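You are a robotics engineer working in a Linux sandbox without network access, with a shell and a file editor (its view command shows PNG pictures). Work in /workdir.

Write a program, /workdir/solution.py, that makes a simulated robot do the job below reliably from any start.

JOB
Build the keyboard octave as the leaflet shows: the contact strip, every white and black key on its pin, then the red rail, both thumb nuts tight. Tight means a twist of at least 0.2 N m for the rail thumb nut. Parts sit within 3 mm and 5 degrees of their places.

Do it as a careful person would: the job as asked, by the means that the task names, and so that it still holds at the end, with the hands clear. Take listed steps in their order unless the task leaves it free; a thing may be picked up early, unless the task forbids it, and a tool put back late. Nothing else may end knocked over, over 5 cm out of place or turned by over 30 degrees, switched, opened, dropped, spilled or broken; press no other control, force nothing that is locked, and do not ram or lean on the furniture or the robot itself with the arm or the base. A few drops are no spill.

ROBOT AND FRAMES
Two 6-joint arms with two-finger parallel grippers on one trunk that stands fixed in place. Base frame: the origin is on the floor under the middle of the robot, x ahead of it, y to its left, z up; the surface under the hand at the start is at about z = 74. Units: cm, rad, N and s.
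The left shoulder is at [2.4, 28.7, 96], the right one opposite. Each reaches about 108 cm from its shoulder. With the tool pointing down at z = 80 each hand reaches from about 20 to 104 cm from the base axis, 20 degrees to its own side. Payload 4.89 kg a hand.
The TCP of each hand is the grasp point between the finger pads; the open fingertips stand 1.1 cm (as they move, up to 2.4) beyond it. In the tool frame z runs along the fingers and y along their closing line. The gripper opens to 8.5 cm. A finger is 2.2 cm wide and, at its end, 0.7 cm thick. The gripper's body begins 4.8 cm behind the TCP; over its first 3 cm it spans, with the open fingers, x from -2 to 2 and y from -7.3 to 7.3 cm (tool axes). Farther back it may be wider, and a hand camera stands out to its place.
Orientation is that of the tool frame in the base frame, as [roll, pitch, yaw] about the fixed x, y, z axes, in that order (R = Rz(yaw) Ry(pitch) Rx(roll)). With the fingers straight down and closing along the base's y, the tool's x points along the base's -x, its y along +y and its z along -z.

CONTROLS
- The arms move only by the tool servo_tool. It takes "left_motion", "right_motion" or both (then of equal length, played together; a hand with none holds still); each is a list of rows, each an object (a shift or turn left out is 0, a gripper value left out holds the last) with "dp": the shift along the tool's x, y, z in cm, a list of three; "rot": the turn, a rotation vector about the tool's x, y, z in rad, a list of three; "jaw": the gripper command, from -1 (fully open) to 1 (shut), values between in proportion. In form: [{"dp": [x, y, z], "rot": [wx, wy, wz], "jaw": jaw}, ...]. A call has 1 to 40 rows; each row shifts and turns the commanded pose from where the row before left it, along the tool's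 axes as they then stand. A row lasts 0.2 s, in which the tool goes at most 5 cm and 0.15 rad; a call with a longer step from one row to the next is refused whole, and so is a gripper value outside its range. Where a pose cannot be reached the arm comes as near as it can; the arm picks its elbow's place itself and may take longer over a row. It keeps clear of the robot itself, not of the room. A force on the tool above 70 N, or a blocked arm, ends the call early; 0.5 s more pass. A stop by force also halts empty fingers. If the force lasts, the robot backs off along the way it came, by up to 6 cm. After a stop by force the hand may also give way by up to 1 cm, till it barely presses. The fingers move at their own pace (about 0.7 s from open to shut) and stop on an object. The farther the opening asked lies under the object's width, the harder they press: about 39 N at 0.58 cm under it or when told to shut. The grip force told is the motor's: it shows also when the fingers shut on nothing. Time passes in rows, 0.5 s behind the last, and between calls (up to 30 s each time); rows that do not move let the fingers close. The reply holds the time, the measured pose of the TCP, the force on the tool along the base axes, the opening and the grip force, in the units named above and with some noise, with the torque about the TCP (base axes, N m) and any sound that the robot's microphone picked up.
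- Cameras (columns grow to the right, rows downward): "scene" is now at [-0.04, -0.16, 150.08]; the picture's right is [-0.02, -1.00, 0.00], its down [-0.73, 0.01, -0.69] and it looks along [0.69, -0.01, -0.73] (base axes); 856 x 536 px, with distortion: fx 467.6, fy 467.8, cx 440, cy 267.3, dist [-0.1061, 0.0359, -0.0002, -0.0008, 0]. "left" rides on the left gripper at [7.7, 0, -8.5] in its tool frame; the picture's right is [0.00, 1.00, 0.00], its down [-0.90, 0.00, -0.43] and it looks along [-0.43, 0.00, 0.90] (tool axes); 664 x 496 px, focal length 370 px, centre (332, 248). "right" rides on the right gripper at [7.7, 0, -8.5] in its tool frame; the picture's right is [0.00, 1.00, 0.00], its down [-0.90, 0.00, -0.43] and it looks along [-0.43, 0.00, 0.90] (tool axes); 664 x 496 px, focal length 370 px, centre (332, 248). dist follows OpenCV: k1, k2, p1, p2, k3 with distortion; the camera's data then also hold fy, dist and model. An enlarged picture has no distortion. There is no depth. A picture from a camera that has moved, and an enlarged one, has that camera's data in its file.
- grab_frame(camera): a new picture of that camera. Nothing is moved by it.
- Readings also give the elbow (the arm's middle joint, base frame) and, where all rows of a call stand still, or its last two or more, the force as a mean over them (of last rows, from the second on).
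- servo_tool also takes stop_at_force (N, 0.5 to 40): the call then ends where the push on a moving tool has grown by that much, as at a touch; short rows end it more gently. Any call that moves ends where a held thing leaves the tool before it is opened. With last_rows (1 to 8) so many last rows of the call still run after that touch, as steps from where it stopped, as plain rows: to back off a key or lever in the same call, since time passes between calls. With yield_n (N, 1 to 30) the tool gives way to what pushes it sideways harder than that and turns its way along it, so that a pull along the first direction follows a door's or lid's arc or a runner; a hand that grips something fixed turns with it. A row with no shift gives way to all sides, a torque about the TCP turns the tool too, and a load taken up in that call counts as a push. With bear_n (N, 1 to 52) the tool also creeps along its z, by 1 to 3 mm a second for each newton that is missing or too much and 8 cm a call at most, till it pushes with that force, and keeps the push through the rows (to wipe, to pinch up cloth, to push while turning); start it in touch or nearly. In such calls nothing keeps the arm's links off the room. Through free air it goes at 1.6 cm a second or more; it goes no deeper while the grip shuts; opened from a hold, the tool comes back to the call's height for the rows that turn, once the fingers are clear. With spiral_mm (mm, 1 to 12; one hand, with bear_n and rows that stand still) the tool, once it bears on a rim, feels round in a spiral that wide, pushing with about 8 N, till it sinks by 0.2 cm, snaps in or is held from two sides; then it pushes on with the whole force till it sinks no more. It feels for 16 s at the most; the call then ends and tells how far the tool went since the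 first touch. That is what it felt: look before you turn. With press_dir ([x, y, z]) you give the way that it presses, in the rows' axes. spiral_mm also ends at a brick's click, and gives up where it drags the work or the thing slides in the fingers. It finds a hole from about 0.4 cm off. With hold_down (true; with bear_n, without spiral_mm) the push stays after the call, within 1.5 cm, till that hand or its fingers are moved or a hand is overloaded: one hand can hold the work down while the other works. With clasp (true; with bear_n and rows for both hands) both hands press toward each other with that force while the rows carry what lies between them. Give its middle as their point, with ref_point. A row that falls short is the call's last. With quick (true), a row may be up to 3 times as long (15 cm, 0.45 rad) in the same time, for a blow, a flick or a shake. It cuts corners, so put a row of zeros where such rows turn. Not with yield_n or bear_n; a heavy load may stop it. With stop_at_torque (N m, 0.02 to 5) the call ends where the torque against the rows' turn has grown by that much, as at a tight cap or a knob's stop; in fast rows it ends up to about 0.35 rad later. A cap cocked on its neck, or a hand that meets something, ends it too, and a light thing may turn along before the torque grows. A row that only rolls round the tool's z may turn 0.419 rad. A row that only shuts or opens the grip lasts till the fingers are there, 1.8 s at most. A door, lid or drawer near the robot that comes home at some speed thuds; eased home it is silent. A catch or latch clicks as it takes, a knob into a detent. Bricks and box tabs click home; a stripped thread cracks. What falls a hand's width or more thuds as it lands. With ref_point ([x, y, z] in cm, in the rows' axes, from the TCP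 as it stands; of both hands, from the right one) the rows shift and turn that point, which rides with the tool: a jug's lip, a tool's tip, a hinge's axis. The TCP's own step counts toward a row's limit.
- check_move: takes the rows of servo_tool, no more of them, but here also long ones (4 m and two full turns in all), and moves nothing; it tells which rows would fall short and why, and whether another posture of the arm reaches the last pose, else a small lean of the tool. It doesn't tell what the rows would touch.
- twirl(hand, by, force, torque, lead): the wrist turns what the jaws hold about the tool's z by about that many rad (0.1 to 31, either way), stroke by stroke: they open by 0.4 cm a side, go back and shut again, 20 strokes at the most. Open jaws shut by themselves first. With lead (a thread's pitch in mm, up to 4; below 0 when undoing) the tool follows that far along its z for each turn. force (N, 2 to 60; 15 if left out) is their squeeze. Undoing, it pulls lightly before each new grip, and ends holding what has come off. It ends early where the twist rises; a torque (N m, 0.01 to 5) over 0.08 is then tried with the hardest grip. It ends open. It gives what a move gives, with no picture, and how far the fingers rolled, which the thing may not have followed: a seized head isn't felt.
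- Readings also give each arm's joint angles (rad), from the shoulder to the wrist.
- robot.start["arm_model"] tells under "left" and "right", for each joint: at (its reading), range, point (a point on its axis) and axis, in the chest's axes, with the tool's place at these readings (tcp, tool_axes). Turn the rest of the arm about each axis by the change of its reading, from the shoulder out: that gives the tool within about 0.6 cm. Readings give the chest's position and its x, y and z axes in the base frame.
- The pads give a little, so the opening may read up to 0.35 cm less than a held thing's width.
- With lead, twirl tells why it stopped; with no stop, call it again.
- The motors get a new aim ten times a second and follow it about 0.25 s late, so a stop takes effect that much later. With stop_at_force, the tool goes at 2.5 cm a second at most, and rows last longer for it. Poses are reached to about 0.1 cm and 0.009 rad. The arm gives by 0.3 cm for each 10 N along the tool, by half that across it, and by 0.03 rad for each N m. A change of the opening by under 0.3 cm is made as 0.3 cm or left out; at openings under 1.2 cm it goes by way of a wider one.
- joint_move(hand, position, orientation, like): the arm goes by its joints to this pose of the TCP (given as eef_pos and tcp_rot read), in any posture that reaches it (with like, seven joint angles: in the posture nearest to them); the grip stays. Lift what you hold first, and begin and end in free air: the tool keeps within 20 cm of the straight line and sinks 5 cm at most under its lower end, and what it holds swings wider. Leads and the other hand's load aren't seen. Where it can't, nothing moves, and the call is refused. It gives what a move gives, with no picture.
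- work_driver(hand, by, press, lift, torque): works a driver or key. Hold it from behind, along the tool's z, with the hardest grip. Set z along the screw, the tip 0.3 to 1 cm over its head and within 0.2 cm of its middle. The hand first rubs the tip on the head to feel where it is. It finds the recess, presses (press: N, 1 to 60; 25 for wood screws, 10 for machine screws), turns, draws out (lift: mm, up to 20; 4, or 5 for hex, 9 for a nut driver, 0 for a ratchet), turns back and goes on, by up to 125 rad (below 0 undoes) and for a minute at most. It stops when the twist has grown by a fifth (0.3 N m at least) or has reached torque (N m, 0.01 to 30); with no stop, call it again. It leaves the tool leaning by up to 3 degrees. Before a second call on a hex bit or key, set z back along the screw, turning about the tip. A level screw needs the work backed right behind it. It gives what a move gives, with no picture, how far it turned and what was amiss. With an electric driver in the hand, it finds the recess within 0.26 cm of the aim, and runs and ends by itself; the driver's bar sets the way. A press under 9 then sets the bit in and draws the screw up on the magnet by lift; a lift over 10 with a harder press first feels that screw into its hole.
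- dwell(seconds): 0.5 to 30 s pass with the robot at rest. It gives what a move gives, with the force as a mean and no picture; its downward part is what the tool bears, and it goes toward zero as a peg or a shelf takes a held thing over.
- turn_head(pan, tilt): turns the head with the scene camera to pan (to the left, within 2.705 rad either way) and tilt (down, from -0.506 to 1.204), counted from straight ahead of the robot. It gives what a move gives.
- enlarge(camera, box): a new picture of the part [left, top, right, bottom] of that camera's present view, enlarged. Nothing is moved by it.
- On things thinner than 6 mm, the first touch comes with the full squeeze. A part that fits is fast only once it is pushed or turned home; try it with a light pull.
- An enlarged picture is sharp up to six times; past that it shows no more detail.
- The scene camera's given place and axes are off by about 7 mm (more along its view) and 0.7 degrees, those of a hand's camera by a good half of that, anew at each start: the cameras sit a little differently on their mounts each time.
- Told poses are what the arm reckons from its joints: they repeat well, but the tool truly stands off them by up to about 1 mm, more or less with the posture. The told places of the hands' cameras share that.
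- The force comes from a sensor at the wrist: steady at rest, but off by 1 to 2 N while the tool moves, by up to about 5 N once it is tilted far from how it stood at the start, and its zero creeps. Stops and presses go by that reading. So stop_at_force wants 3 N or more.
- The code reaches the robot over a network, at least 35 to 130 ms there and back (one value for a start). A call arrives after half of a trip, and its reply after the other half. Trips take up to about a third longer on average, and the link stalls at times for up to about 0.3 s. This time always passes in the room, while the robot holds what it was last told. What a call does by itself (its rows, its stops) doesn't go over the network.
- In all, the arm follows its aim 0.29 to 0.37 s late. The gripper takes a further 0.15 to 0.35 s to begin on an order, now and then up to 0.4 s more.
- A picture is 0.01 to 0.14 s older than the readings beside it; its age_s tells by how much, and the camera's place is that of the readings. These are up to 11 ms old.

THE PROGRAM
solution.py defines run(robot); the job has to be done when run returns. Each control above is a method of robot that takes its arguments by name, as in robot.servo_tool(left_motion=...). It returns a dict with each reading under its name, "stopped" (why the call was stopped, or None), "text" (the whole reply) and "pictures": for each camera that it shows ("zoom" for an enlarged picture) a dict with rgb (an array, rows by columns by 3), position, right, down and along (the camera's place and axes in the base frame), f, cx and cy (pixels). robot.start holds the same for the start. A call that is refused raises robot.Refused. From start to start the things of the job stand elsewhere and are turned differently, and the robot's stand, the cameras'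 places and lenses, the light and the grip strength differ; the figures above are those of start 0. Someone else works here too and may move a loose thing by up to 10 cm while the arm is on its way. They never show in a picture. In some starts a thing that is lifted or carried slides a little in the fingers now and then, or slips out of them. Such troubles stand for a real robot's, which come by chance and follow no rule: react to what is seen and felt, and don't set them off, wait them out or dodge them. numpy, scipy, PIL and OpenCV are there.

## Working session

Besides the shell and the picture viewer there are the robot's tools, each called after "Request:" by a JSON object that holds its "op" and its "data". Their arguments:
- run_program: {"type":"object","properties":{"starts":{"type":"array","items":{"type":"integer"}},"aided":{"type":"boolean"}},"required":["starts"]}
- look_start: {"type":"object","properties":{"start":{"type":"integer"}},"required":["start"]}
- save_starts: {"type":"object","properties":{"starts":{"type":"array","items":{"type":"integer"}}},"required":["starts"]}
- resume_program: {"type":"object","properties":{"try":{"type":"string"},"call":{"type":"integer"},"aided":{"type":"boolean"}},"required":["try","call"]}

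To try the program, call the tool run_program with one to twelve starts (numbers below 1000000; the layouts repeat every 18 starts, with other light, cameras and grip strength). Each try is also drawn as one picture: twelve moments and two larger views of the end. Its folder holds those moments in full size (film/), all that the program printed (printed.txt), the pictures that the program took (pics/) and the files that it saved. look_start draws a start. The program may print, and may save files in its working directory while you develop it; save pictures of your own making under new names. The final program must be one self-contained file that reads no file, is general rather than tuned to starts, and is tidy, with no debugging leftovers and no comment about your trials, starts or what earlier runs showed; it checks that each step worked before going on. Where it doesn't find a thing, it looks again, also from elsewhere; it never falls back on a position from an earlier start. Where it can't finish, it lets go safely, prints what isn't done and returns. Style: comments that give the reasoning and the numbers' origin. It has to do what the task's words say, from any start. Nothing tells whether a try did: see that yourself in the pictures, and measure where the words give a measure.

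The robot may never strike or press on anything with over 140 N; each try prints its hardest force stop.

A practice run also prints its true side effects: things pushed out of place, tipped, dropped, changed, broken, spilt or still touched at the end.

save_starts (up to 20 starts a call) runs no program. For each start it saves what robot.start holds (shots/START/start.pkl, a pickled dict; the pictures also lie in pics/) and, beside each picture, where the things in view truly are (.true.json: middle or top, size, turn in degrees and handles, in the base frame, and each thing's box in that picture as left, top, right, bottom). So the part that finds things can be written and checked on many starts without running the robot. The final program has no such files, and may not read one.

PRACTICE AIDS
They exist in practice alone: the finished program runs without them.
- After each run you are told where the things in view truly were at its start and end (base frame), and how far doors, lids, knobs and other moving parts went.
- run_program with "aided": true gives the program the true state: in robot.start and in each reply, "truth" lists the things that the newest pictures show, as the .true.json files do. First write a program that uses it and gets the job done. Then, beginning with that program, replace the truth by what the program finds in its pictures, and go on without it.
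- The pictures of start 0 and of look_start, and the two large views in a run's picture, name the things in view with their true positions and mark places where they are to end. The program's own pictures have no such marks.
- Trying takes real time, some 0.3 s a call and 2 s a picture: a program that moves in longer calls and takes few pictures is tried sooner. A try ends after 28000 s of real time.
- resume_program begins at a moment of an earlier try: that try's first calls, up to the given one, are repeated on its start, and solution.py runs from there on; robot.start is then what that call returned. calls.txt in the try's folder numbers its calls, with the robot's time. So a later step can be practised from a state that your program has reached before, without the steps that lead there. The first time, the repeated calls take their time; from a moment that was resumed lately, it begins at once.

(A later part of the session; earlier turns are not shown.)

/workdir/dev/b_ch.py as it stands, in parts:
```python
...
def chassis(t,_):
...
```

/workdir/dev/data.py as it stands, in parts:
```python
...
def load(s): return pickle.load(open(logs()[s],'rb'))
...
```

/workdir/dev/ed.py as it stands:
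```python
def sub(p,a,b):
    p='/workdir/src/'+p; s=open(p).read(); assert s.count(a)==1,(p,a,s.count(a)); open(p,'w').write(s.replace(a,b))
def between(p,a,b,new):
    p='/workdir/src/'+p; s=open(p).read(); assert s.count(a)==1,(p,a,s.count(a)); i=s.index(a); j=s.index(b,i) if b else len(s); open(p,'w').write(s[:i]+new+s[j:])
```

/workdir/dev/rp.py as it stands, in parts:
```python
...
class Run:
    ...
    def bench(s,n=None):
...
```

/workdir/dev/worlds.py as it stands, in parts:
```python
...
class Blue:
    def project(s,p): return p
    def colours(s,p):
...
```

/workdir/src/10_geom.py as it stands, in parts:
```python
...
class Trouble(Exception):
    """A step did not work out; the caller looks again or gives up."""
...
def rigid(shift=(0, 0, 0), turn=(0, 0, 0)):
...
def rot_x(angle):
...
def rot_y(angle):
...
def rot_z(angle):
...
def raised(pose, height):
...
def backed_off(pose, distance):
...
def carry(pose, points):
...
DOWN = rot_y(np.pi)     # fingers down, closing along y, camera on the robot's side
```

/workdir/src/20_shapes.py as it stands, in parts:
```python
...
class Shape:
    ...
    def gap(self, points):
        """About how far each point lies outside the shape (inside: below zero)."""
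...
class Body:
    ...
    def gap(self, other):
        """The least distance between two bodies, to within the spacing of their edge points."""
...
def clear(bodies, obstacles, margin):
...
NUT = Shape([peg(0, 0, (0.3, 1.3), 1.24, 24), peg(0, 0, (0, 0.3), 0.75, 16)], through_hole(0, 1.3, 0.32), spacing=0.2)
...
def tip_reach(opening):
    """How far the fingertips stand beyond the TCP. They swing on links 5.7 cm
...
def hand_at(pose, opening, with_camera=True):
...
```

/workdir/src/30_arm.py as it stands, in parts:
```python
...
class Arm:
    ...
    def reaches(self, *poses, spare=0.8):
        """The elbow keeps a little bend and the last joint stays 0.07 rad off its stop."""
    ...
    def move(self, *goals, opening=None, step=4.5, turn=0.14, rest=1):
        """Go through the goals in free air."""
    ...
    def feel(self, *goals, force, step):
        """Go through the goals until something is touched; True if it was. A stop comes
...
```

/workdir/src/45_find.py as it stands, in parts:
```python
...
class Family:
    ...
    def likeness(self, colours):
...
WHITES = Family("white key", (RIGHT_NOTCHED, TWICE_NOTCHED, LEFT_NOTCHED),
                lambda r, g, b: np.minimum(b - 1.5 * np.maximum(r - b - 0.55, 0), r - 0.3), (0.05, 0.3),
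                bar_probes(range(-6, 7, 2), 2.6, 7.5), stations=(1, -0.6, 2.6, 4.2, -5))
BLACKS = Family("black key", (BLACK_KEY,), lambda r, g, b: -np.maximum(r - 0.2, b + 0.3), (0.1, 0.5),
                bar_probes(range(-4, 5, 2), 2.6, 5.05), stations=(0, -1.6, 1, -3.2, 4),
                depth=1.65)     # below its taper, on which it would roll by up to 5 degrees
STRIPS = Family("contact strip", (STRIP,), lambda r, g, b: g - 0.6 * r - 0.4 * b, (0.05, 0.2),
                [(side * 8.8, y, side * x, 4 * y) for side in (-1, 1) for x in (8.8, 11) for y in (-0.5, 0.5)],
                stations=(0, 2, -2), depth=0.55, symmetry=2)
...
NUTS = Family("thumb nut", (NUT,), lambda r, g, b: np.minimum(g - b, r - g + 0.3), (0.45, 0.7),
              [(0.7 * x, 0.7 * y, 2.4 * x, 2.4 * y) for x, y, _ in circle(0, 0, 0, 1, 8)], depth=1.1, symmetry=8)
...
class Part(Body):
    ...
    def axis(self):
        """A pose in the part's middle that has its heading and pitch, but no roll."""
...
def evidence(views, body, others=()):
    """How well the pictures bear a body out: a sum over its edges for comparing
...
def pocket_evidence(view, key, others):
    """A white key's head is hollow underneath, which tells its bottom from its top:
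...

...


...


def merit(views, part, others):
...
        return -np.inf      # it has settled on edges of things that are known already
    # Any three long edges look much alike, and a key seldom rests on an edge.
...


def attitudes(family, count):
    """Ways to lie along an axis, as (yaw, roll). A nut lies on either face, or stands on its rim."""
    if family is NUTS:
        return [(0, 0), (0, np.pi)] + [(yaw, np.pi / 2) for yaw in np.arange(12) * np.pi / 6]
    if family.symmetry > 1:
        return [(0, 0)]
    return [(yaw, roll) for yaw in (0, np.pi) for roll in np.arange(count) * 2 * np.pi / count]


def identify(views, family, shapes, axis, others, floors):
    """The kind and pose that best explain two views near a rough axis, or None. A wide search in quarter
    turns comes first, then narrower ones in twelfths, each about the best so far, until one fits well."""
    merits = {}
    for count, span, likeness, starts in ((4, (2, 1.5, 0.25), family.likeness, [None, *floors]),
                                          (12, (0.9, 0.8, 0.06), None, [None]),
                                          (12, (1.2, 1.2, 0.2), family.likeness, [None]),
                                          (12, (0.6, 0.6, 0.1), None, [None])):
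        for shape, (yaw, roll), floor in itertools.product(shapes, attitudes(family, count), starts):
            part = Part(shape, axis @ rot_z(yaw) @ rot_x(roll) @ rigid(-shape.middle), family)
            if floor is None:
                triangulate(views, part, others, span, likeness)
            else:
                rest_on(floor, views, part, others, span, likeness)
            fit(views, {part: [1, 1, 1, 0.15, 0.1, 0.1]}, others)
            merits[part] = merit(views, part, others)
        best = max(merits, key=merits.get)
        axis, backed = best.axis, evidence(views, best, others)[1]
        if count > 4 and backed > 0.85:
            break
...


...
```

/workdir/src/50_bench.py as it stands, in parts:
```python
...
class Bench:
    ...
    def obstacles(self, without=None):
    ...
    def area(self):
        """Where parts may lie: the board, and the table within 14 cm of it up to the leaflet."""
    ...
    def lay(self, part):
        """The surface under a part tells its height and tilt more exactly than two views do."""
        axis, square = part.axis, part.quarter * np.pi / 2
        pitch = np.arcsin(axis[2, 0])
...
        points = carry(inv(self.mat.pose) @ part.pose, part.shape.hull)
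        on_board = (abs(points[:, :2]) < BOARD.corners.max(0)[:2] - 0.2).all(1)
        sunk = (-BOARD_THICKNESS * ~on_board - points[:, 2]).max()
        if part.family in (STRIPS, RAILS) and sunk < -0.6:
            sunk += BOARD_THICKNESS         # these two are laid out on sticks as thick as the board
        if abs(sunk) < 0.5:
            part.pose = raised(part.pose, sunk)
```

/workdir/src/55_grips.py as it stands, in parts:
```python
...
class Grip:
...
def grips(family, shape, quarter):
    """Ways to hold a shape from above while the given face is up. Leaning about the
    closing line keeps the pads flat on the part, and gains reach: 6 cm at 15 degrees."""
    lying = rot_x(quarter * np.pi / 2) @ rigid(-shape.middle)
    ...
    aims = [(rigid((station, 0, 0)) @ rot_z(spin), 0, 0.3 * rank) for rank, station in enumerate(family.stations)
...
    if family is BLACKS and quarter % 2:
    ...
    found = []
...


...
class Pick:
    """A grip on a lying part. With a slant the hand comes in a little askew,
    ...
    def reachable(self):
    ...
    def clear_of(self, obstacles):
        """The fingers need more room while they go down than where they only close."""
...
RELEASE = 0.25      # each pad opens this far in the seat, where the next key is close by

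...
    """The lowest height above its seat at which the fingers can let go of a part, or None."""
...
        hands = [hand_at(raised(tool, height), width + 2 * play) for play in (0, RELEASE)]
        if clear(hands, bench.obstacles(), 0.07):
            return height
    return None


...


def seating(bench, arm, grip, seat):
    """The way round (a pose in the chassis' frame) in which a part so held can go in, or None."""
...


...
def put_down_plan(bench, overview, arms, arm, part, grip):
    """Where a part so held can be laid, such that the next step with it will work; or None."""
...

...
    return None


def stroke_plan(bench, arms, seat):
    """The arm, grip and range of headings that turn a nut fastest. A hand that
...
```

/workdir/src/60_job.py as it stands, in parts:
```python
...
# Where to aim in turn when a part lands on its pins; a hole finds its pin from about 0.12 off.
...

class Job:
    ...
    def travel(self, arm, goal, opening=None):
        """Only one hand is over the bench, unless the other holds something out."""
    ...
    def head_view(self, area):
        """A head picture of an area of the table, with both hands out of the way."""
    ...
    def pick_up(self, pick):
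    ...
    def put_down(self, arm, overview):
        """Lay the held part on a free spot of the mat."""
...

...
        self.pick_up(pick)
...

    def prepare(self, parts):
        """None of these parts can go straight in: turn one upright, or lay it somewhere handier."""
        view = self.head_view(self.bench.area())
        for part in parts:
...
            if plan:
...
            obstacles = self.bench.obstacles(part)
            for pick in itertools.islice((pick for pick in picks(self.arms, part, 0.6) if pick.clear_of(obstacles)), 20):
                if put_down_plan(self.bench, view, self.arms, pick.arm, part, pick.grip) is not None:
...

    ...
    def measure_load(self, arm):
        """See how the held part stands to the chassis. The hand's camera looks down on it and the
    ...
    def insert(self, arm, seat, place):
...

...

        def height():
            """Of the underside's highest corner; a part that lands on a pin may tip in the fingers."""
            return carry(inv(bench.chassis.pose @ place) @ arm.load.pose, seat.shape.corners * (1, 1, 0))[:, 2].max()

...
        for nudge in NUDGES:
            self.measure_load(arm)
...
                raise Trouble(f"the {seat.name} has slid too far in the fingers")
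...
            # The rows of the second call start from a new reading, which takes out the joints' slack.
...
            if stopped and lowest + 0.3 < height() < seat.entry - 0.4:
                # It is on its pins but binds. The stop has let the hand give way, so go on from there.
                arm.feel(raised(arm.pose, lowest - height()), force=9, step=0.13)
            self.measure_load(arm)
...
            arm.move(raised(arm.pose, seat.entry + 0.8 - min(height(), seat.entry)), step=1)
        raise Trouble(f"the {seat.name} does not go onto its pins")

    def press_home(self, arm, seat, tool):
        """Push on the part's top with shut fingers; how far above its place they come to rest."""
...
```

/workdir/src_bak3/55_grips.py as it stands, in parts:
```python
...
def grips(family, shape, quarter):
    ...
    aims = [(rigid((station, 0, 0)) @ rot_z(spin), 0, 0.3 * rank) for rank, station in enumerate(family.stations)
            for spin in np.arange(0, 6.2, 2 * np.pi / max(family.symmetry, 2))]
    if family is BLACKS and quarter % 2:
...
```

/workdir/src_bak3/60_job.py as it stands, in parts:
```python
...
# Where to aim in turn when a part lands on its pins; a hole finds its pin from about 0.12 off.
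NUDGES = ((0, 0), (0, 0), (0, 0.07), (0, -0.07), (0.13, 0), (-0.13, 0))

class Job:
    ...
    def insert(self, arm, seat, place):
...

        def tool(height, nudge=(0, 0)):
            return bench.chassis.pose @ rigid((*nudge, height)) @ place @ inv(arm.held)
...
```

```bash
cd /workdir && python - <<'EOF'
exec(open('dev/ed.py').read())
between('45_find.py','def merit(','def attitudes(','''def core(part):
    """Points well inside a part."""
    return carry(part.pose, 0.6 * part.shape.hull + 0.4 * part.shape.middle)


def colour_share(views, part):
    """How much of a part shows its family's colour. Grey domes cover most of the strip, so it is let off."""
    shares = [part.family.likeness(view.colours(view.project(core(part))[None])) for view in views]
    return 1.0 if part.family is STRIPS else np.mean(shares)


def merit(views, part, others):
    """The evidence for a part, less what is unlikely about its place, roll and colour."""
    if sum((other.shape.gap(carry(inv(other.pose), core(part))) < -0.1).mean() for other in others) > 0.2:
        return -np.inf      # it has settled on edges of things that are known already
    # Any three long edges look much alike, and a key seldom rests on an edge.
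    weight = (1 - 0.2 * np.sin(2 * part.roll) ** 2) * (1 + colour_share(views, part)) / 2
    pocket = sum(pocket_evidence(view, part, others) for view in views if part.family is WHITES)
    return evidence(views, part, others)[0] * weight + pocket


''')
sub('45_find.py','return best if merits[best] > 0 and backed > 0.6 else None','return best if merits[best] > 0 and backed > 0.65 and colour_share(views, best) > 0.5 else None')
between('50_bench.py','''        axis, square = part.axis''','''        points = carry(inv(self.mat.pose)''','''        axis, square = part.axis, part.quarter * np.pi / 2
        pitch = np.arcsin(axis[2, 0])
        doubtful = 0.15 if part.family.symmetry == 1 else 0.3       # a flat part hardly shows its roll
        part.pose = (axis @ rot_y(pitch if abs(pitch) * part.shape.radius < 0.22 else 0)
                     @ rot_x(square if abs(part.roll - square) < doubtful else part.roll) @ rigid(-part.shape.middle))
''')
sub('55_grips.py','''            for spin in np.arange(0, 6.2, 2 * np.pi / max(family.symmetry, 2))]''','''            for spin in np.arange(0, 6.2, np.pi if quarter % 2 else 2 * np.pi / max(family.symmetry, 2))]''')
between('55_grips.py','def release_height(','def seating(','''def release_height(bench, seat, tool, width, slack=0.0):
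    """The lowest height above its seat at which the fingers can let go of a part, or None."""
    for height in np.arange(0, seat.drop + slack + 0.01, 0.1):
        hands = [hand_at(raised(tool, height), width + 2 * play) for play in (0, RELEASE)]
        if clear(hands, bench.obstacles(), 0.07):
            return height
    return None


def way_in(seat, side):
    """Poses, counted from its seat, that lead a part to the tips of its pins.
    The white keys have 0.08 of play each, which is all the room that a black key has in its slot. So it
    dips one edge in first, shoves that neighbour aside, levels out, and shoves the other one."""
    if seat.family is not BLACKS:
        return [rigid((0, 0, seat.entry + 0.4))]
    steps = ((0.08, -0.25, 0.5, 0.25), (0.08, -0.25, -0.03, 0.25), (0.08, 0.11, -0.03, 0.25),
             (0.08, 0.11, -0.17, 0), (0, 0, -0.17, 0))
    return [rigid((ahead, side * aside, seat.entry + up), (-side * roll, 0, 0)) for ahead, aside, up, roll in steps]


''')
sub('55_grips.py','def stroke_plan(','''def tipping_plan(bench, overview, arms, nut):
    """A nut on its rim or back is too small to hand over. A hand that takes it leaning one way and sets it down
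    leaning the other tips it a quarter turn. Gives the pick and the grip as it will then be, or None."""
    quarters, lying, width = (nut.quarter, nut.quarter - np.sign(nut.quarter)), nut.pose, np.ptp(NUT.corners[:, 0])
    ups = np.array([rot_x(quarter * np.pi / 2)[2, :3] for quarter in quarters])     # before and after, in its own axes
    spins = [0] if nut.quarter % 2 else np.arange(8) * np.pi / 4
    for lean, spin, flip, arm in itertools.product(np.radians((45, 55, 35)), spins, (1, -1), arms):
        tool = rot_x(np.sign(nut.quarter) * lean - nut.quarter * np.pi / 2) @ rot_z(flip * np.pi / 2) @ DOWN
        # As deep as it goes with the pads' corners 0.15 above the ground both times.
        tip = ((NUT.corners @ ups.T).min(0) + 0.15 + 1.1 * abs(ups @ tool[:3, 0])) @ ups
        before, after = (Grip(backed_off(rigid(tip) @ tool, tip_reach(width)), width, quarter, 0) for quarter in quarters)
        nut.pose = lying @ rot_z(spin)
        pick = Pick(arm, nut, before, 0, 0.6)
        if (pick.reachable() and pick.clear_of(bench.obstacles(nut))
                and put_down_plan(bench, overview, arms, arm, nut, after) is not None):
            return pick, after
    return None


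def stroke_plan(''')
sub('60_job.py','NUDGES = ((0, 0), (0, 0), (0, 0.07), (0, -0.07), (0.13, 0), (-0.13, 0))','NUDGES = ((0, 0), (0, 0), (-0.13, 0), (0.13, 0), (0, 0.08), (0, -0.08))')
between('60_job.py','''    def prepare(self, parts):''','''            obstacles = self.bench.obstacles(part)
            for pick in''','''    def tip_over(self, overview, pick, grip):
        self.pick_up(pick)
        self.grip = grip
        self.put_down(pick.arm, overview)

    def prepare(self, parts):
        """None of these parts can go straight in: turn one upright, or lay it somewhere handier."""
        view = self.head_view(self.bench.area())
        for part in parts:
            planner, turn = (tipping_plan, self.tip_over) if part.family is NUTS else (handover_plan, self.turn_over)
            plan = part.quarter and planner(self.bench, view, self.arms, part)
            if plan:
                return turn(view, *plan)
''')
between('60_job.py','''        def tool(height, nudge=(0, 0)):''','''    def press_home(''','''        def tool(over_seat=np.eye(4), nudge=(0, 0)):
            return bench.chassis.pose @ rigid((*nudge, 0)) @ place @ over_seat @ inv(arm.held)

        def height():
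            """Of the underside's highest corner; a part that lands on a pin may tip in the fingers."""
            return carry(inv(bench.chassis.pose @ place) @ arm.load.pose, seat.shape.corners * (1, 1, 0))[:, 2].max()

        self.travel(arm, raised(tool(), seat.entry + 2))
        for nudge in NUDGES:
            self.measure_load(arm)
            lowest = release_height(bench, seat, tool(), self.grip.width, slack=0.2)
            if lowest is None or not arm.reaches(tool(), spare=0.3):
                raise Trouble(f"the {seat.name} has slid too far in the fingers")
            above, *way = (tool(pose, nudge) for pose in [*way_in(seat, arm.side), rigid((0, 0, lowest))])
            # The rows of the second call start from a new reading, which takes out the joints' slack.
            arm.move(above, step=1)
            stopped = arm.feel(*way, force=7, step=0.13)
            if stopped and lowest + 0.3 < height() < seat.entry - 0.4:
                # It is on its pins but binds. The stop has let the hand give way, so go on from there.
                arm.feel(raised(arm.pose, lowest - height()), force=9, step=0.13)
            self.measure_load(arm)
            if height() < max(lowest, seat.drop) + 0.25:
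                return tool()
            arm.move(raised(arm.pose, seat.entry + 0.8 - min(height(), seat.entry)), step=1)
        raise Trouble(f"the {seat.name} does not go onto its pins")

''')
EOF
cat dev/t_plan.py | head -40; cat dev/worlds.py | head -50
```

```text
exec(open('/workdir/dev/lib.py').read()); exec(open('/workdir/dev/worlds.py').read())
for s in eval(sys.argv[1]):
    B=world(s); arms=[Arm(FakeRobot(s),n) for n in ('left','right')]; V=Blue(); V.B=B; T0=time.time()
    print('== layout',s,B.chassis.pose[:2,3])
    for fam in STEPS:
        for it in range(14):
            if not B.open_seats(fam): break
            parts=sorted((p for p in B.loose if p.family is fam),key=lambda p:norm(p.middle-B.chassis.middle)); t0=time.time()
            plan=next(filter(None,(direct_plan(B,arms,p) for p in parts)),None)
            if plan:
                pick,seat,place=plan; h=release_height(B,seat,B.chassis.pose@place@pick.grip.pose,pick.grip.width)
                B.loose.remove(pick.part); B.filled.append(seat)
                if pick.grip.cost>.9 or pick.slant or pick.play<.5 or time.time()-t0>3: print('  ',seat.name,pick.part.middle.round(0)[:2],gdesc(pick),'drop%.1f'%h,'%.0fs'%(time.time()-t0))
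                if fam is NUTS:
                    a,g,st,en,tu=stroke_plan(B,arms,seat); 
                    if tu<.2 or st-en<5: print('   strokes',a.name,round(np.arcsin(g.pose[0,2]),2),round(st-en,1))
                continue
            done=False
            for part in parts:
                plan=part.quarter and handover_plan(B,V,arms,part)
                if plan:
                    a,b,pose=plan; spot=put_down_plan(B,V,arms,b.arm,part,b.grip)
                    print('   HANDOVER',part.middle.round(0)[:2],gdesc(a),'|',gdesc(b),pose[:2,3].round(0),None if spot is None else (spot[:2,3].round(0),round(heading(spot),1)),'%.0fs'%(time.time()-t0))
                    if spot is not None: part.pose=spot; done=True
                    break
                ob=B.obstacles(part)
                for pick in itertools.islice((k for k in picks(arms,part,.6) if k.clear_of(ob)),20):
                    spot=put_down_plan(B,V,arms,pick.arm,part,pick.grip)
                    if spot is not None:
                        print('   RESTAGE',part.middle.round(0)[:2],round(heading(part.pose),1),gdesc(pick),spot[:2,3].round(0),round(heading(spot),1),'%.0fs'%(time.time()-t0)); part.pose=spot; done=True; break
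                if done: break
            if not done:
                print('   STUCK',fam.name,[(p.middle.round(1),round(heading(p.pose),2),p.quarter) for p in parts],'%.0fs'%(time.time()-t0))
                for p in parts: B.loose.remove(p)
                B.filled+=B.open_seats(fam)
    print('   total %.0fs'%(time.time()-T0),flush=True)
# true start worlds of the 18 layouts (headings of keys on their sides from the pictures)
import json
def world(s):
    T=json.load(open(glob.glob(f'/workdir/shots/{s}/pics/*scene*.true.json')[0]))['things']
    st=[t for t in T if 'strip' in t['name']][0]['centre']; C=np.array([st[0]-4,st[1]-25.5,75.65])
    B=Bench(Body(CHASSIS,rigid(C)),Body(MAT,rigid(C+[-2,0,-.6])))
    SH={'right':(WHITES,RIGHT_NOTCHED),'twice':(WHITES,TWICE_NOTCHED),'left':(WHITES,LEFT_NOTCHED),'loose':(BLACKS,BLACK_KEY),'contact':(STRIPS,STRIP),'red':(RAILS,RAIL),'rail':(NUTS,NUT)}
    SIDE={(2,0):(-114,90,0),(11,0):(48,90,0),(1,0):(-102,90,-3),(7,0):(70,-90,-3),(12,0):(-79,90,0),(14,0):(82,90,0),(15,0):(-89,-90,0),(3,0):(-97,-90,0),(3,1):(-106,-90,0)}
    for t in T:
        k=t['name'].split()[0]
        if k not in SH: continue
        f,sh=SH[k]; c=np.array(t['centre']); h=t['yaw']+(0 if f in (STRIPS,RAILS) else 90); roll=0; pitch=0
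        if t['tilt']==90:
            key=(s,int(s==3 and c[1]<-30))
            if key in SIDE: h,roll,pitch=SIDE[key]
            else: print('side?',s,t); h,roll=t['yaw'],90
        elif t['tilt']==30: h,roll,pitch=-83,-30,-4
        elif t['tilt']>0:
            d=np.array([np.cos(np.radians(h)),np.sin(np.radians(h))]); m=C[:2]-[2,0]
            out=lambda p:(abs(p-m)-[17,39]).max()
            pitch=t['tilt']*(1 if out(c[:2]+4*d)<out(c[:2]-4*d) else -1)
        if f is STRIPS: c=c-[0,0,.25]
        p=Part(sh,rigid(c,(0,0,np.radians(h)))@rot_y(-np.radians(pitch))@rot_x(np.radians(roll))@rigid(-sh.middle),f)
        B.lay(p); B.loose.append(p)
    return B
class FakeRobot:
    def __init__(s,n): s.start=pickle.load(open(f'/workdir/shots/{n}/start.pkl','rb'))
class Blue:
    def project(s,p): return p
    def colours(s,p):
        q=carry(inv(s.B.mat.pose),p); bad=(abs(q[...,:2])>[16.6,38.6]).any(-1)|((q[...,0]>3)&(q[...,1]>14))
        return bad[...,None]*np.array([0,1,2.])
def gdesc(pick):
    g=pick.grip.pose; t=carry(g,[0,0,tip_reach(pick.grip.width)])
    return '%s x%.1f z%.2f lean%.2f fl%d sl%.2f pl%.2f w%.2f'%(pick.arm.name[0],t[0],t[2],np.arcsin(g[0,2]),g[0,0]>0,pick.slant,pick.play,pick.grip.width)
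```

```bash
cd /workdir; ls; wc -l src/*; cat src/60_job* | sed -n 1,330p
```

```text
dev
pics
runs
shots
solution.py
src
src_bak1
src_bak2
src_bak3
src_old
start0
    9 src/00_head.py
   81 src/10_geom.py
  164 src/20_shapes.py
  140 src/30_arm.py
  177 src/40_vision.py
  301 src/45_find.py
  128 src/50_bench.py
  241 src/55_grips.py
  503 src/60_job.py
 1744 total
# ----------------------------------------------------------------------------
# The job
# ----------------------------------------------------------------------------

TIGHT = 0.3         # N m; half as much again as asked, and under the 0.4 at which the pads ride off a nut
PATIENCE = 600      # s without a part added; the slowest step, turning a key over, takes a third of it
PITCH = 0.1         # of the studs' thread
# Where to aim in turn when a part lands on its pins; a hole finds its pin from about 0.12 off.
NUDGES = ((0, 0), (0, 0), (-0.13, 0), (0.13, 0), (0, 0.08), (0, -0.08))


class Job:
    def __init__(self, robot):
        self.robot = robot
        self.arms = [Arm(robot, "left"), Arm(robot, "right")]
        self.head = Body(None, np.eye(4))       # the head camera's mount
        self.scene = None                       # the head's whole view, for aiming enlargements
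        self.bench = None
        self.doubted = []                       # (family, pose) of parts to look at again
        self.grip = None                        # on the part that is being carried

    # ------------------------------------------------------------------ moving

    def park(self, arm):
        if norm(difference(arm.pose, arm.home)) > 1:
            self.go(arm, arm.home, None if arm.load else 0)

    def travel(self, arm, goal, opening=None):
        """Only one hand is over the bench, unless the other holds something out."""
        for other in self.arms:
            if other is not arm and not other.load:
                self.park(other)
        self.go(arm, goal, opening)

    def go(self, arm, goal, opening):
        """Up, across and down: as low as passes clear, so that what slips out does not fall far."""
        obstacles = self.bench.obstacles() if self.bench else []
        obstacles += [body for other in self.arms if other is not arm
                      for body in other.bodies(other.pose, other.opening)]
        for back, top in itertools.product((0, 12), TABLE_Z + np.array([0, 9, 10.5, 12, 14, 17, 22, 28])):
            # Rising a little toward the robot keeps a stretched arm in reach.
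            first, last = (rigid(max(top - pose[2, 3], 0) * np.array([-0.2, 0, 1])) @ pose for pose in (arm.pose, goal))
            way = [first, rigid((-back, 0, 0)) @ first, rigid((-back, 0, 0)) @ last, last]
            poses = [pose for a, b in zip(way, way[1:]) for pose in arm.path(a, b, 2, 0.15)]
            if all(clear(arm.bodies(pose, max(arm.opening, opening or 0)), obstacles, 1.1) for pose in poses):
                break
        else:
            raise Trouble(f"the {arm.name} arm finds no clear way")
        goals = [pose for pose in way if not np.allclose(pose, arm.pose)]
        arm.move(*goals, goal, opening=opening, step=3 if arm.load else 4.5)

    # ----------------------------------------------------------------- looking

    def zoom(self, points):
        """An enlarged head picture that takes in the points."""
        pixels = self.scene.project(points)
        middle, half = (pixels.max(0) + pixels.min(0)) / 2, np.maximum(np.ptp(pixels, axis=0), self.scene.size / 6) / 2
        corners = np.clip([middle - half, middle + half], 0, self.scene.size)
        reply = self.robot.enlarge(camera="scene", box=[int(n) for n in corners.flat])
        return View(reply["pictures"]["zoom"], self.head, [hand_at(arm.pose, arm.opening) for arm in self.arms])

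    def head_view(self, area):
        """A head picture of an area of the table, with both hands out of the way."""
        for arm in self.arms:
            self.park(arm)
        return self.zoom(box(area[:2], area[2:], (TABLE_Z, TABLE_Z + 6)))

    def chassis_view(self, chassis):
        return self.zoom(carry(chassis.pose, box((-8, 8), (-12, 12), (0, 8))))

    def hand_view(self, arm, target, distance, yaw, asides=(0,), lean=0.0):
        """A hand picture of the target, from the first of these angles aside that has room."""
        obstacles = self.bench.obstacles()
        for aside in asides:
            for pose in arm.viewpoints(target, distance, yaw, aside, lean):
                if clear([hand_at(pose, 0)], obstacles, 1.5):
                    self.travel(arm, pose, 0)
                    return arm.look()
        return None

    def sound_chassis(self):
        """The head may misjudge the chassis' distance by 4 cm. Find it from close by, and its height by touch."""
        chassis = self.bench.chassis
        arm, (x, y, z) = self.nearest_arm(chassis.middle), chassis.pose[:3, 3]
        view = self.hand_view(arm, chassis.middle, 35, 0)
        if view is None:
            raise Trouble("the chassis is out of reach")
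        chassis.pose = find_chassis(view, CHASSIS, (x - 16, x + 16, y - 18, y + 18), z, rise=1).pose
        chassis.pose[2, 3] = z
        touching = chassis.pose @ rigid((1.7, 3 * arm.side, tip_reach(0))) @ DOWN     # between the two bars
        self.travel(arm, raised(touching, 3), 0)
        if not arm.feel(raised(touching, -1.5), force=4, step=0.2):
            raise Trouble("the chassis is not where it seemed to be")
        chassis.pose = raised(chassis.pose, arm.pose[2, 3] - touching[2, 3])
        arm.move(raised(arm.pose, 3), step=1.5, rest=0)

    def find_bench(self):
        """Find the mat and the chassis, and true up all three cameras on the chassis."""
        within_reach, top = (45, 115, -62, 62), TABLE_Z + BOARD_THICKNESS
        for pan, tilt in ((0, 0.76), (0.35, 0.85), (-0.35, 0.85), (0, 0.6)):
            self.robot.turn_head(pan=pan, tilt=tilt)
            self.head.pose = np.eye(4)
            self.scene = View(self.robot.grab_frame(camera="scene")["pictures"]["scene"], self.head)
            try:
                wide = self.head_view(within_reach)
                x, y = find_mat(wide, within_reach, top)
                chassis = find_chassis(wide, CHASSIS, (x - 17, x + 17, y - 39, y + 39), top + PLATE_THICKNESS)
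                mat, seen, enlarged = Body(MAT, rigid((x, y, top))), chassis.middle, self.chassis_view(chassis)
                self.bench = Bench(chassis, mat)
                self.sound_chassis()
                for arm in self.arms:
                    angles = ((0, 0.35, 0), (0, -0.35, 0), (-1.1 * arm.side, 0, 0), (0.5 * arm.side, 0, 0.4))
                    views = [self.hand_view(arm, chassis.pose[:3, 3], 29, yaw, [aside], lean) for yaw, aside, lean in angles]
                    calibrate([view for view in views if view], chassis)
                calibrate_head(wide, enlarged, chassis, seen)
                top = chassis.pose[2, 3] - PLATE_THICKNESS
                mat.pose = rigid((*find_mat(wide, within_reach, top), top), (0, 0, heading(chassis.pose)))
                return snap([wide], mat, level_motions(mat.pose, 1, 1, 0.03), [chassis], blueness)
            except Trouble as trouble:
                print("Looking again:", trouble)
                self.draw_back()
        self.bench = None
        raise Trouble("the chassis was not found")

    def follow_chassis(self, view):
        """The chassis stands loose on the mat. Take its place from a head view if it has plainly moved."""
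        chassis, work = self.bench.chassis, self.bench.work()
        with suppress(Trouble):
            found = find_chassis(view, work.shape, self.bench.area(), chassis.pose[2, 3])
            fit([view], {work: looseness(work.pose, 0.3, 0.01, 0.005, 1e-4)}, reaches=(3, 2))
            if evidence([view], found)[0] > 1.25 * evidence([view], work)[0]:
                chassis.pose = found.pose

    def nearest_arm(self, point):
        return min(self.arms, key=lambda arm: norm(point - arm.shoulder))

    def inspect(self, family, spot):
        """Look at a spot from both sides, and put the part that lies there on the map."""
        bench, arm, views, seen = self.bench, self.nearest_arm(spot[:3, 3]), [], []
        radial = arm.radial(spot[:3, 3])
        yaw = radial if family is NUTS else radial + wrap(2 * (heading(spot) - radial)) / 2
        for side in (arm.side, -arm.side):
            x, y, z = target = spot[:3, 3]
            view = self.hand_view(arm, target, 21 + 0.7 * family.shapes[0].radius, yaw, side * np.array([0.42, 0.25, 0.1]))
            found = [(answer - norm(pose[:3, 3] - target) / 12, pose)
                     for answer, pose in (proposals(view, family, (x - 15, x + 15, y - 15, y + 15), z) if view else [])
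                     if norm(pose[:3, 3] - target) < 6 and not bench.explains(view, pose[:3, 3], bench.known(family))]
            if view and bench.is_over_chassis(target):
                found.append((0.3, spot))   # among its like, a key does not stand out by colour
            if not found:
                return []
            spot = max(found, key=lambda option: option[0])[1]
            views.append(view), seen.append(spot)
        turn = heading(seen[0]) + wrap(2 * (heading(seen[1]) - heading(seen[0]))) / 4
        axis = rigid((seen[0][:3, 3] + seen[1][:3, 3]) / 2, (0, 0, turn))
        shapes = [shape for shape in family.shapes if any(seat.shape is shape for seat in bench.open_seats(family))]
        near = [thing for thing in bench.things() if thing.gap(Body(shapes[0], axis)) < 4]
        part = identify(views, family, shapes, axis, near, bench.floors(axis[:3, 3]))
        if part:
            bench.add(part)
        return views

    def sweep(self):
        """Hand pictures from straight above that cover the whole bench."""
        x, y, z = self.bench.mat.pose[:3, 3]
        targets = [np.array([x + ahead, y + aside, z]) for aside in (36, 12, -12, -36) for ahead in (-14, 11)]
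        views = [self.hand_view(self.nearest_arm(target), target, 38, 0) for target in targets]
        return [view for view in views if view]

    def survey(self, family):
        """Search until the family is complete: where a part was last, then with the head, then with the hands."""
        bench, spots, close_views = self.bench, [], []
        while self.doubted:
            self.inspect(*self.doubted.pop())
        for stage, look in enumerate((lambda: [self.head_view(bench.area())], list, self.sweep, list, list, list)):
            if bench.missing(family) <= 0:
                break
            for view, kind in itertools.product(look(), STEPS):
                if bench.missing(kind) > 0:
                    spots += [(answer, kind, pose, view)
                              for answer, pose in proposals(view, kind, bench.area(), TABLE_Z + 2.3)]
            # The plate mirrors things, so the chassis is the last place to search.
            chosen, ruled_out = [], bench.assembly() if stage < 4 else []
            for _, kind, pose, view in sorted(spots, key=lambda spot: -spot[0]):
                rivals = [other[:3, 3] for same, other in chosen if same is kind]
                if (len(rivals) < bench.missing(kind) and all(norm(pose[:3, 3] - other) > 2 for other in rivals)
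                        and not bench.explains(view, pose[:3, 3], ruled_out + bench.known(kind))):
                    chosen.append((kind, pose))
            for kind, pose in sorted(chosen, key=lambda spot: spot[1][1, 3]):
                close_views += self.inspect(kind, pose)
                spots = [spot for spot in spots if spot[1] is not kind or norm(spot[2][:3, 3] - pose[:3, 3]) > 2]
        if len(close_views) > 20:       # enough of them show the board's edge, which keys lie close to
            snap(close_views, bench.mat, level_motions(bench.mat.pose, 0.9, 0.9, 0.015), bench.loose, blueness)
            fit(close_views, {bench.mat: looseness(bench.mat.pose, 0.3, 0.01, 0.005, 1e-4)}, bench.loose, (2, 2))
        if bench.missing(family) == len(bench.open_seats(family)) > 0:
            raise Trouble(f"a {family.name} is nowhere to be seen")

    # ---------------------------------------------------------------- handling

    def doubt(self, part):
        """Take a part off the map, and note where it should have come to lie."""
        bench, (x, y, z) = self.bench, part.middle
        if part in bench.loose:
            bench.loose.remove(part)
        z = TABLE_Z + 2.3 if not bench.is_over_chassis(part.middle) else min(z, bench.chassis.pose[2, 3] + 3.5)
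        self.doubted.append((part.family, rigid((x, y, z), (0, 0, heading(part.pose)))))

    def take(self, pick):
        """Make sure that the part is still where it was, and grip it."""
        arm, part, face = pick.arm, pick.part, rot_x(pick.grip.quarter * np.pi / 2)
        self.travel(arm, backed_off(pick.pose, APPROACH), pick.opening)
        others = self.bench.things(part) + [hand_at(other.pose, other.opening) for other in self.arms if other.load]
        view, expected = arm.look(), part.middle
        snap([view], part, level_motions(face, 1.5, 0.5, 0.04), others)
        fit([view], {part: looseness(face, 0.5, 0.01, 0.05, 0.003)}, others, (4, 3, 2, 2))
        pose = pick.pose
        try:
            if evidence([view], part, others)[1] < 0.55 or norm(part.middle - expected) > 0.8:
                raise Trouble(f"a {part.family.name} is not where it was")
            arm.feel(backed_off(pose, 2.5), pose, force=5, step=0.4)
            if norm(arm.pose[:3, 3] - pose[:3, 3]) > 0.3:
                raise Trouble(f"something is in the way of a {part.family.name}")
            arm.set_jaws(0)
            if not -0.4 < arm.opening - pick.grip.width < 0.25:     # the pads give by up to 0.35
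                raise Trouble(f"the fingers missed a {part.family.name}")
        except Trouble:
            if part in self.bench.loose:
                self.doubt(part)
            raise
        if part in self.bench.loose:
            self.bench.loose.remove(part)
        arm.load, arm.held, self.grip = part, inv(pick.grip.pose), pick.grip

    def pick_up(self, pick):
        self.take(pick)
        pick.arm.move(raised(pick.arm.pose, 3), step=1, rest=0)

    def let_go(self, arm, play):
        arm.load = None
        arm.set_jaws(self.grip.width + 2 * play)

    def put_down(self, arm, overview):
        """Lay the held part on a free spot of the mat."""
        part = arm.load
        spot = put_down_plan(self.bench, overview, self.arms, arm, part, self.grip)
        if spot is None:
            raise Trouble(f"there is no room to lay a {part.family.name} down")
        self.travel(arm, raised(spot, 3) @ inv(arm.held))
        arm.feel(raised(spot, -0.5) @ inv(arm.held), force=4, step=0.2)
        self.let_go(arm, 0.5)
        self.doubt(part)
        arm.move(backed_off(arm.pose, APPROACH), step=1.5, rest=0)

    def turn_over(self, overview, first, second, pose):
        """Pass a key from one hand to the other, which holds it a quarter turn nearer upright."""
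        giver = first.arm
        self.pick_up(first)
        self.travel(giver, pose @ inv(giver.held))
        self.take(second)
        giver.load = None
        giver.set_jaws(first.grip.width + 1.2)
        giver.move(backed_off(giver.pose, APPROACH + 2), step=1.5, rest=0)
        self.put_down(second.arm, overview)

    def tip_over(self, overview, pick, grip):
        self.pick_up(pick)
        self.grip = grip
        self.put_down(pick.arm, overview)

    def prepare(self, parts):
        """None of these parts can go straight in: turn one upright, or lay it somewhere handier."""
        view = self.head_view(self.bench.area())
        for part in parts:
            planner, turn = (tipping_plan, self.tip_over) if part.family is NUTS else (handover_plan, self.turn_over)
            plan = part.quarter and planner(self.bench, view, self.arms, part)
            if plan:
                return turn(view, *plan)
            obstacles = self.bench.obstacles(part)
            for pick in itertools.islice((pick for pick in picks(self.arms, part, 0.6) if pick.clear_of(obstacles)), 20):
                if put_down_plan(self.bench, view, self.arms, pick.arm, part, pick.grip) is not None:
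                    self.pick_up(pick)
                    return self.put_down(pick.arm, view)
        for part in parts:
            self.doubt(part)
        raise Trouble("no part can be gripped as it lies")

    # -------------------------------------------------------------- assembling

    def measure_load(self, arm):
        """See how the held part stands to the chassis. The hand's camera looks down on it and the
        head's from the front; both are trued up on the chassis first, so that their errors cancel."""
        chassis, work, part = self.bench.chassis, self.bench.work(), arm.load
        close, views = arm.look(), []
        for view in (close, self.chassis_view(chassis)):
            seen = apparent(view, work, [part])
            if seen is not None:
                if view is close:
                    chassis.pose = work.pose = rigid((*seen[:2, 3], chassis.pose[2, 3]), (0, 0, heading(seen)))
                view.mount = Body(None, inv(view.told) @ work.pose @ inv(seen) @ view.pose)
                views.append(view)
        if not views:
            raise Trouble("the chassis is not where it was")
        part.pose = find_in_fingers(views, part, arm.pose, self.grip, [work])
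        arm.held = inv(arm.pose) @ part.pose

    def insert(self, arm, seat, place):
        """Lower the held part onto its pins, until it is down or the fingers have no more room."""
        bench = self.bench

        def tool(over_seat=np.eye(4), nudge=(0, 0)):
            return bench.chassis.pose @ rigid((*nudge, 0)) @ place @ over_seat @ inv(arm.held)

        def height():
            """Of the underside's highest corner; a part that lands on a pin may tip in the fingers."""
            return carry(inv(bench.chassis.pose @ place) @ arm.load.pose, seat.shape.corners * (1, 1, 0))[:, 2].max()

        self.travel(arm, raised(tool(), seat.entry + 2))
        for nudge in NUDGES:
            self.measure_load(arm)
            lowest = release_height(bench, seat, tool(), self.grip.width, slack=0.2)
            if lowest is None or not arm.reaches(tool(), spare=0.3):
                raise Trouble(f"the {seat.name} has slid too far in the fingers")
            above, *way = (tool(pose, nudge) for pose in [*way_in(seat, arm.side), rigid((0, 0, lowest))])
            # The rows of the second call start from a new reading, which takes out the joints' slack.
            arm.move(above, step=1)
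            stopped = arm.feel(*way, force=7, step=0.13)
            if stopped and lowest + 0.3 < height() < seat.entry - 0.4:
                # It is on its pins but binds. The stop has let the hand give way, so go on from there.
                arm.feel(raised(arm.pose, lowest - height()), force=9, step=0.13)
            self.measure_load(arm)
```

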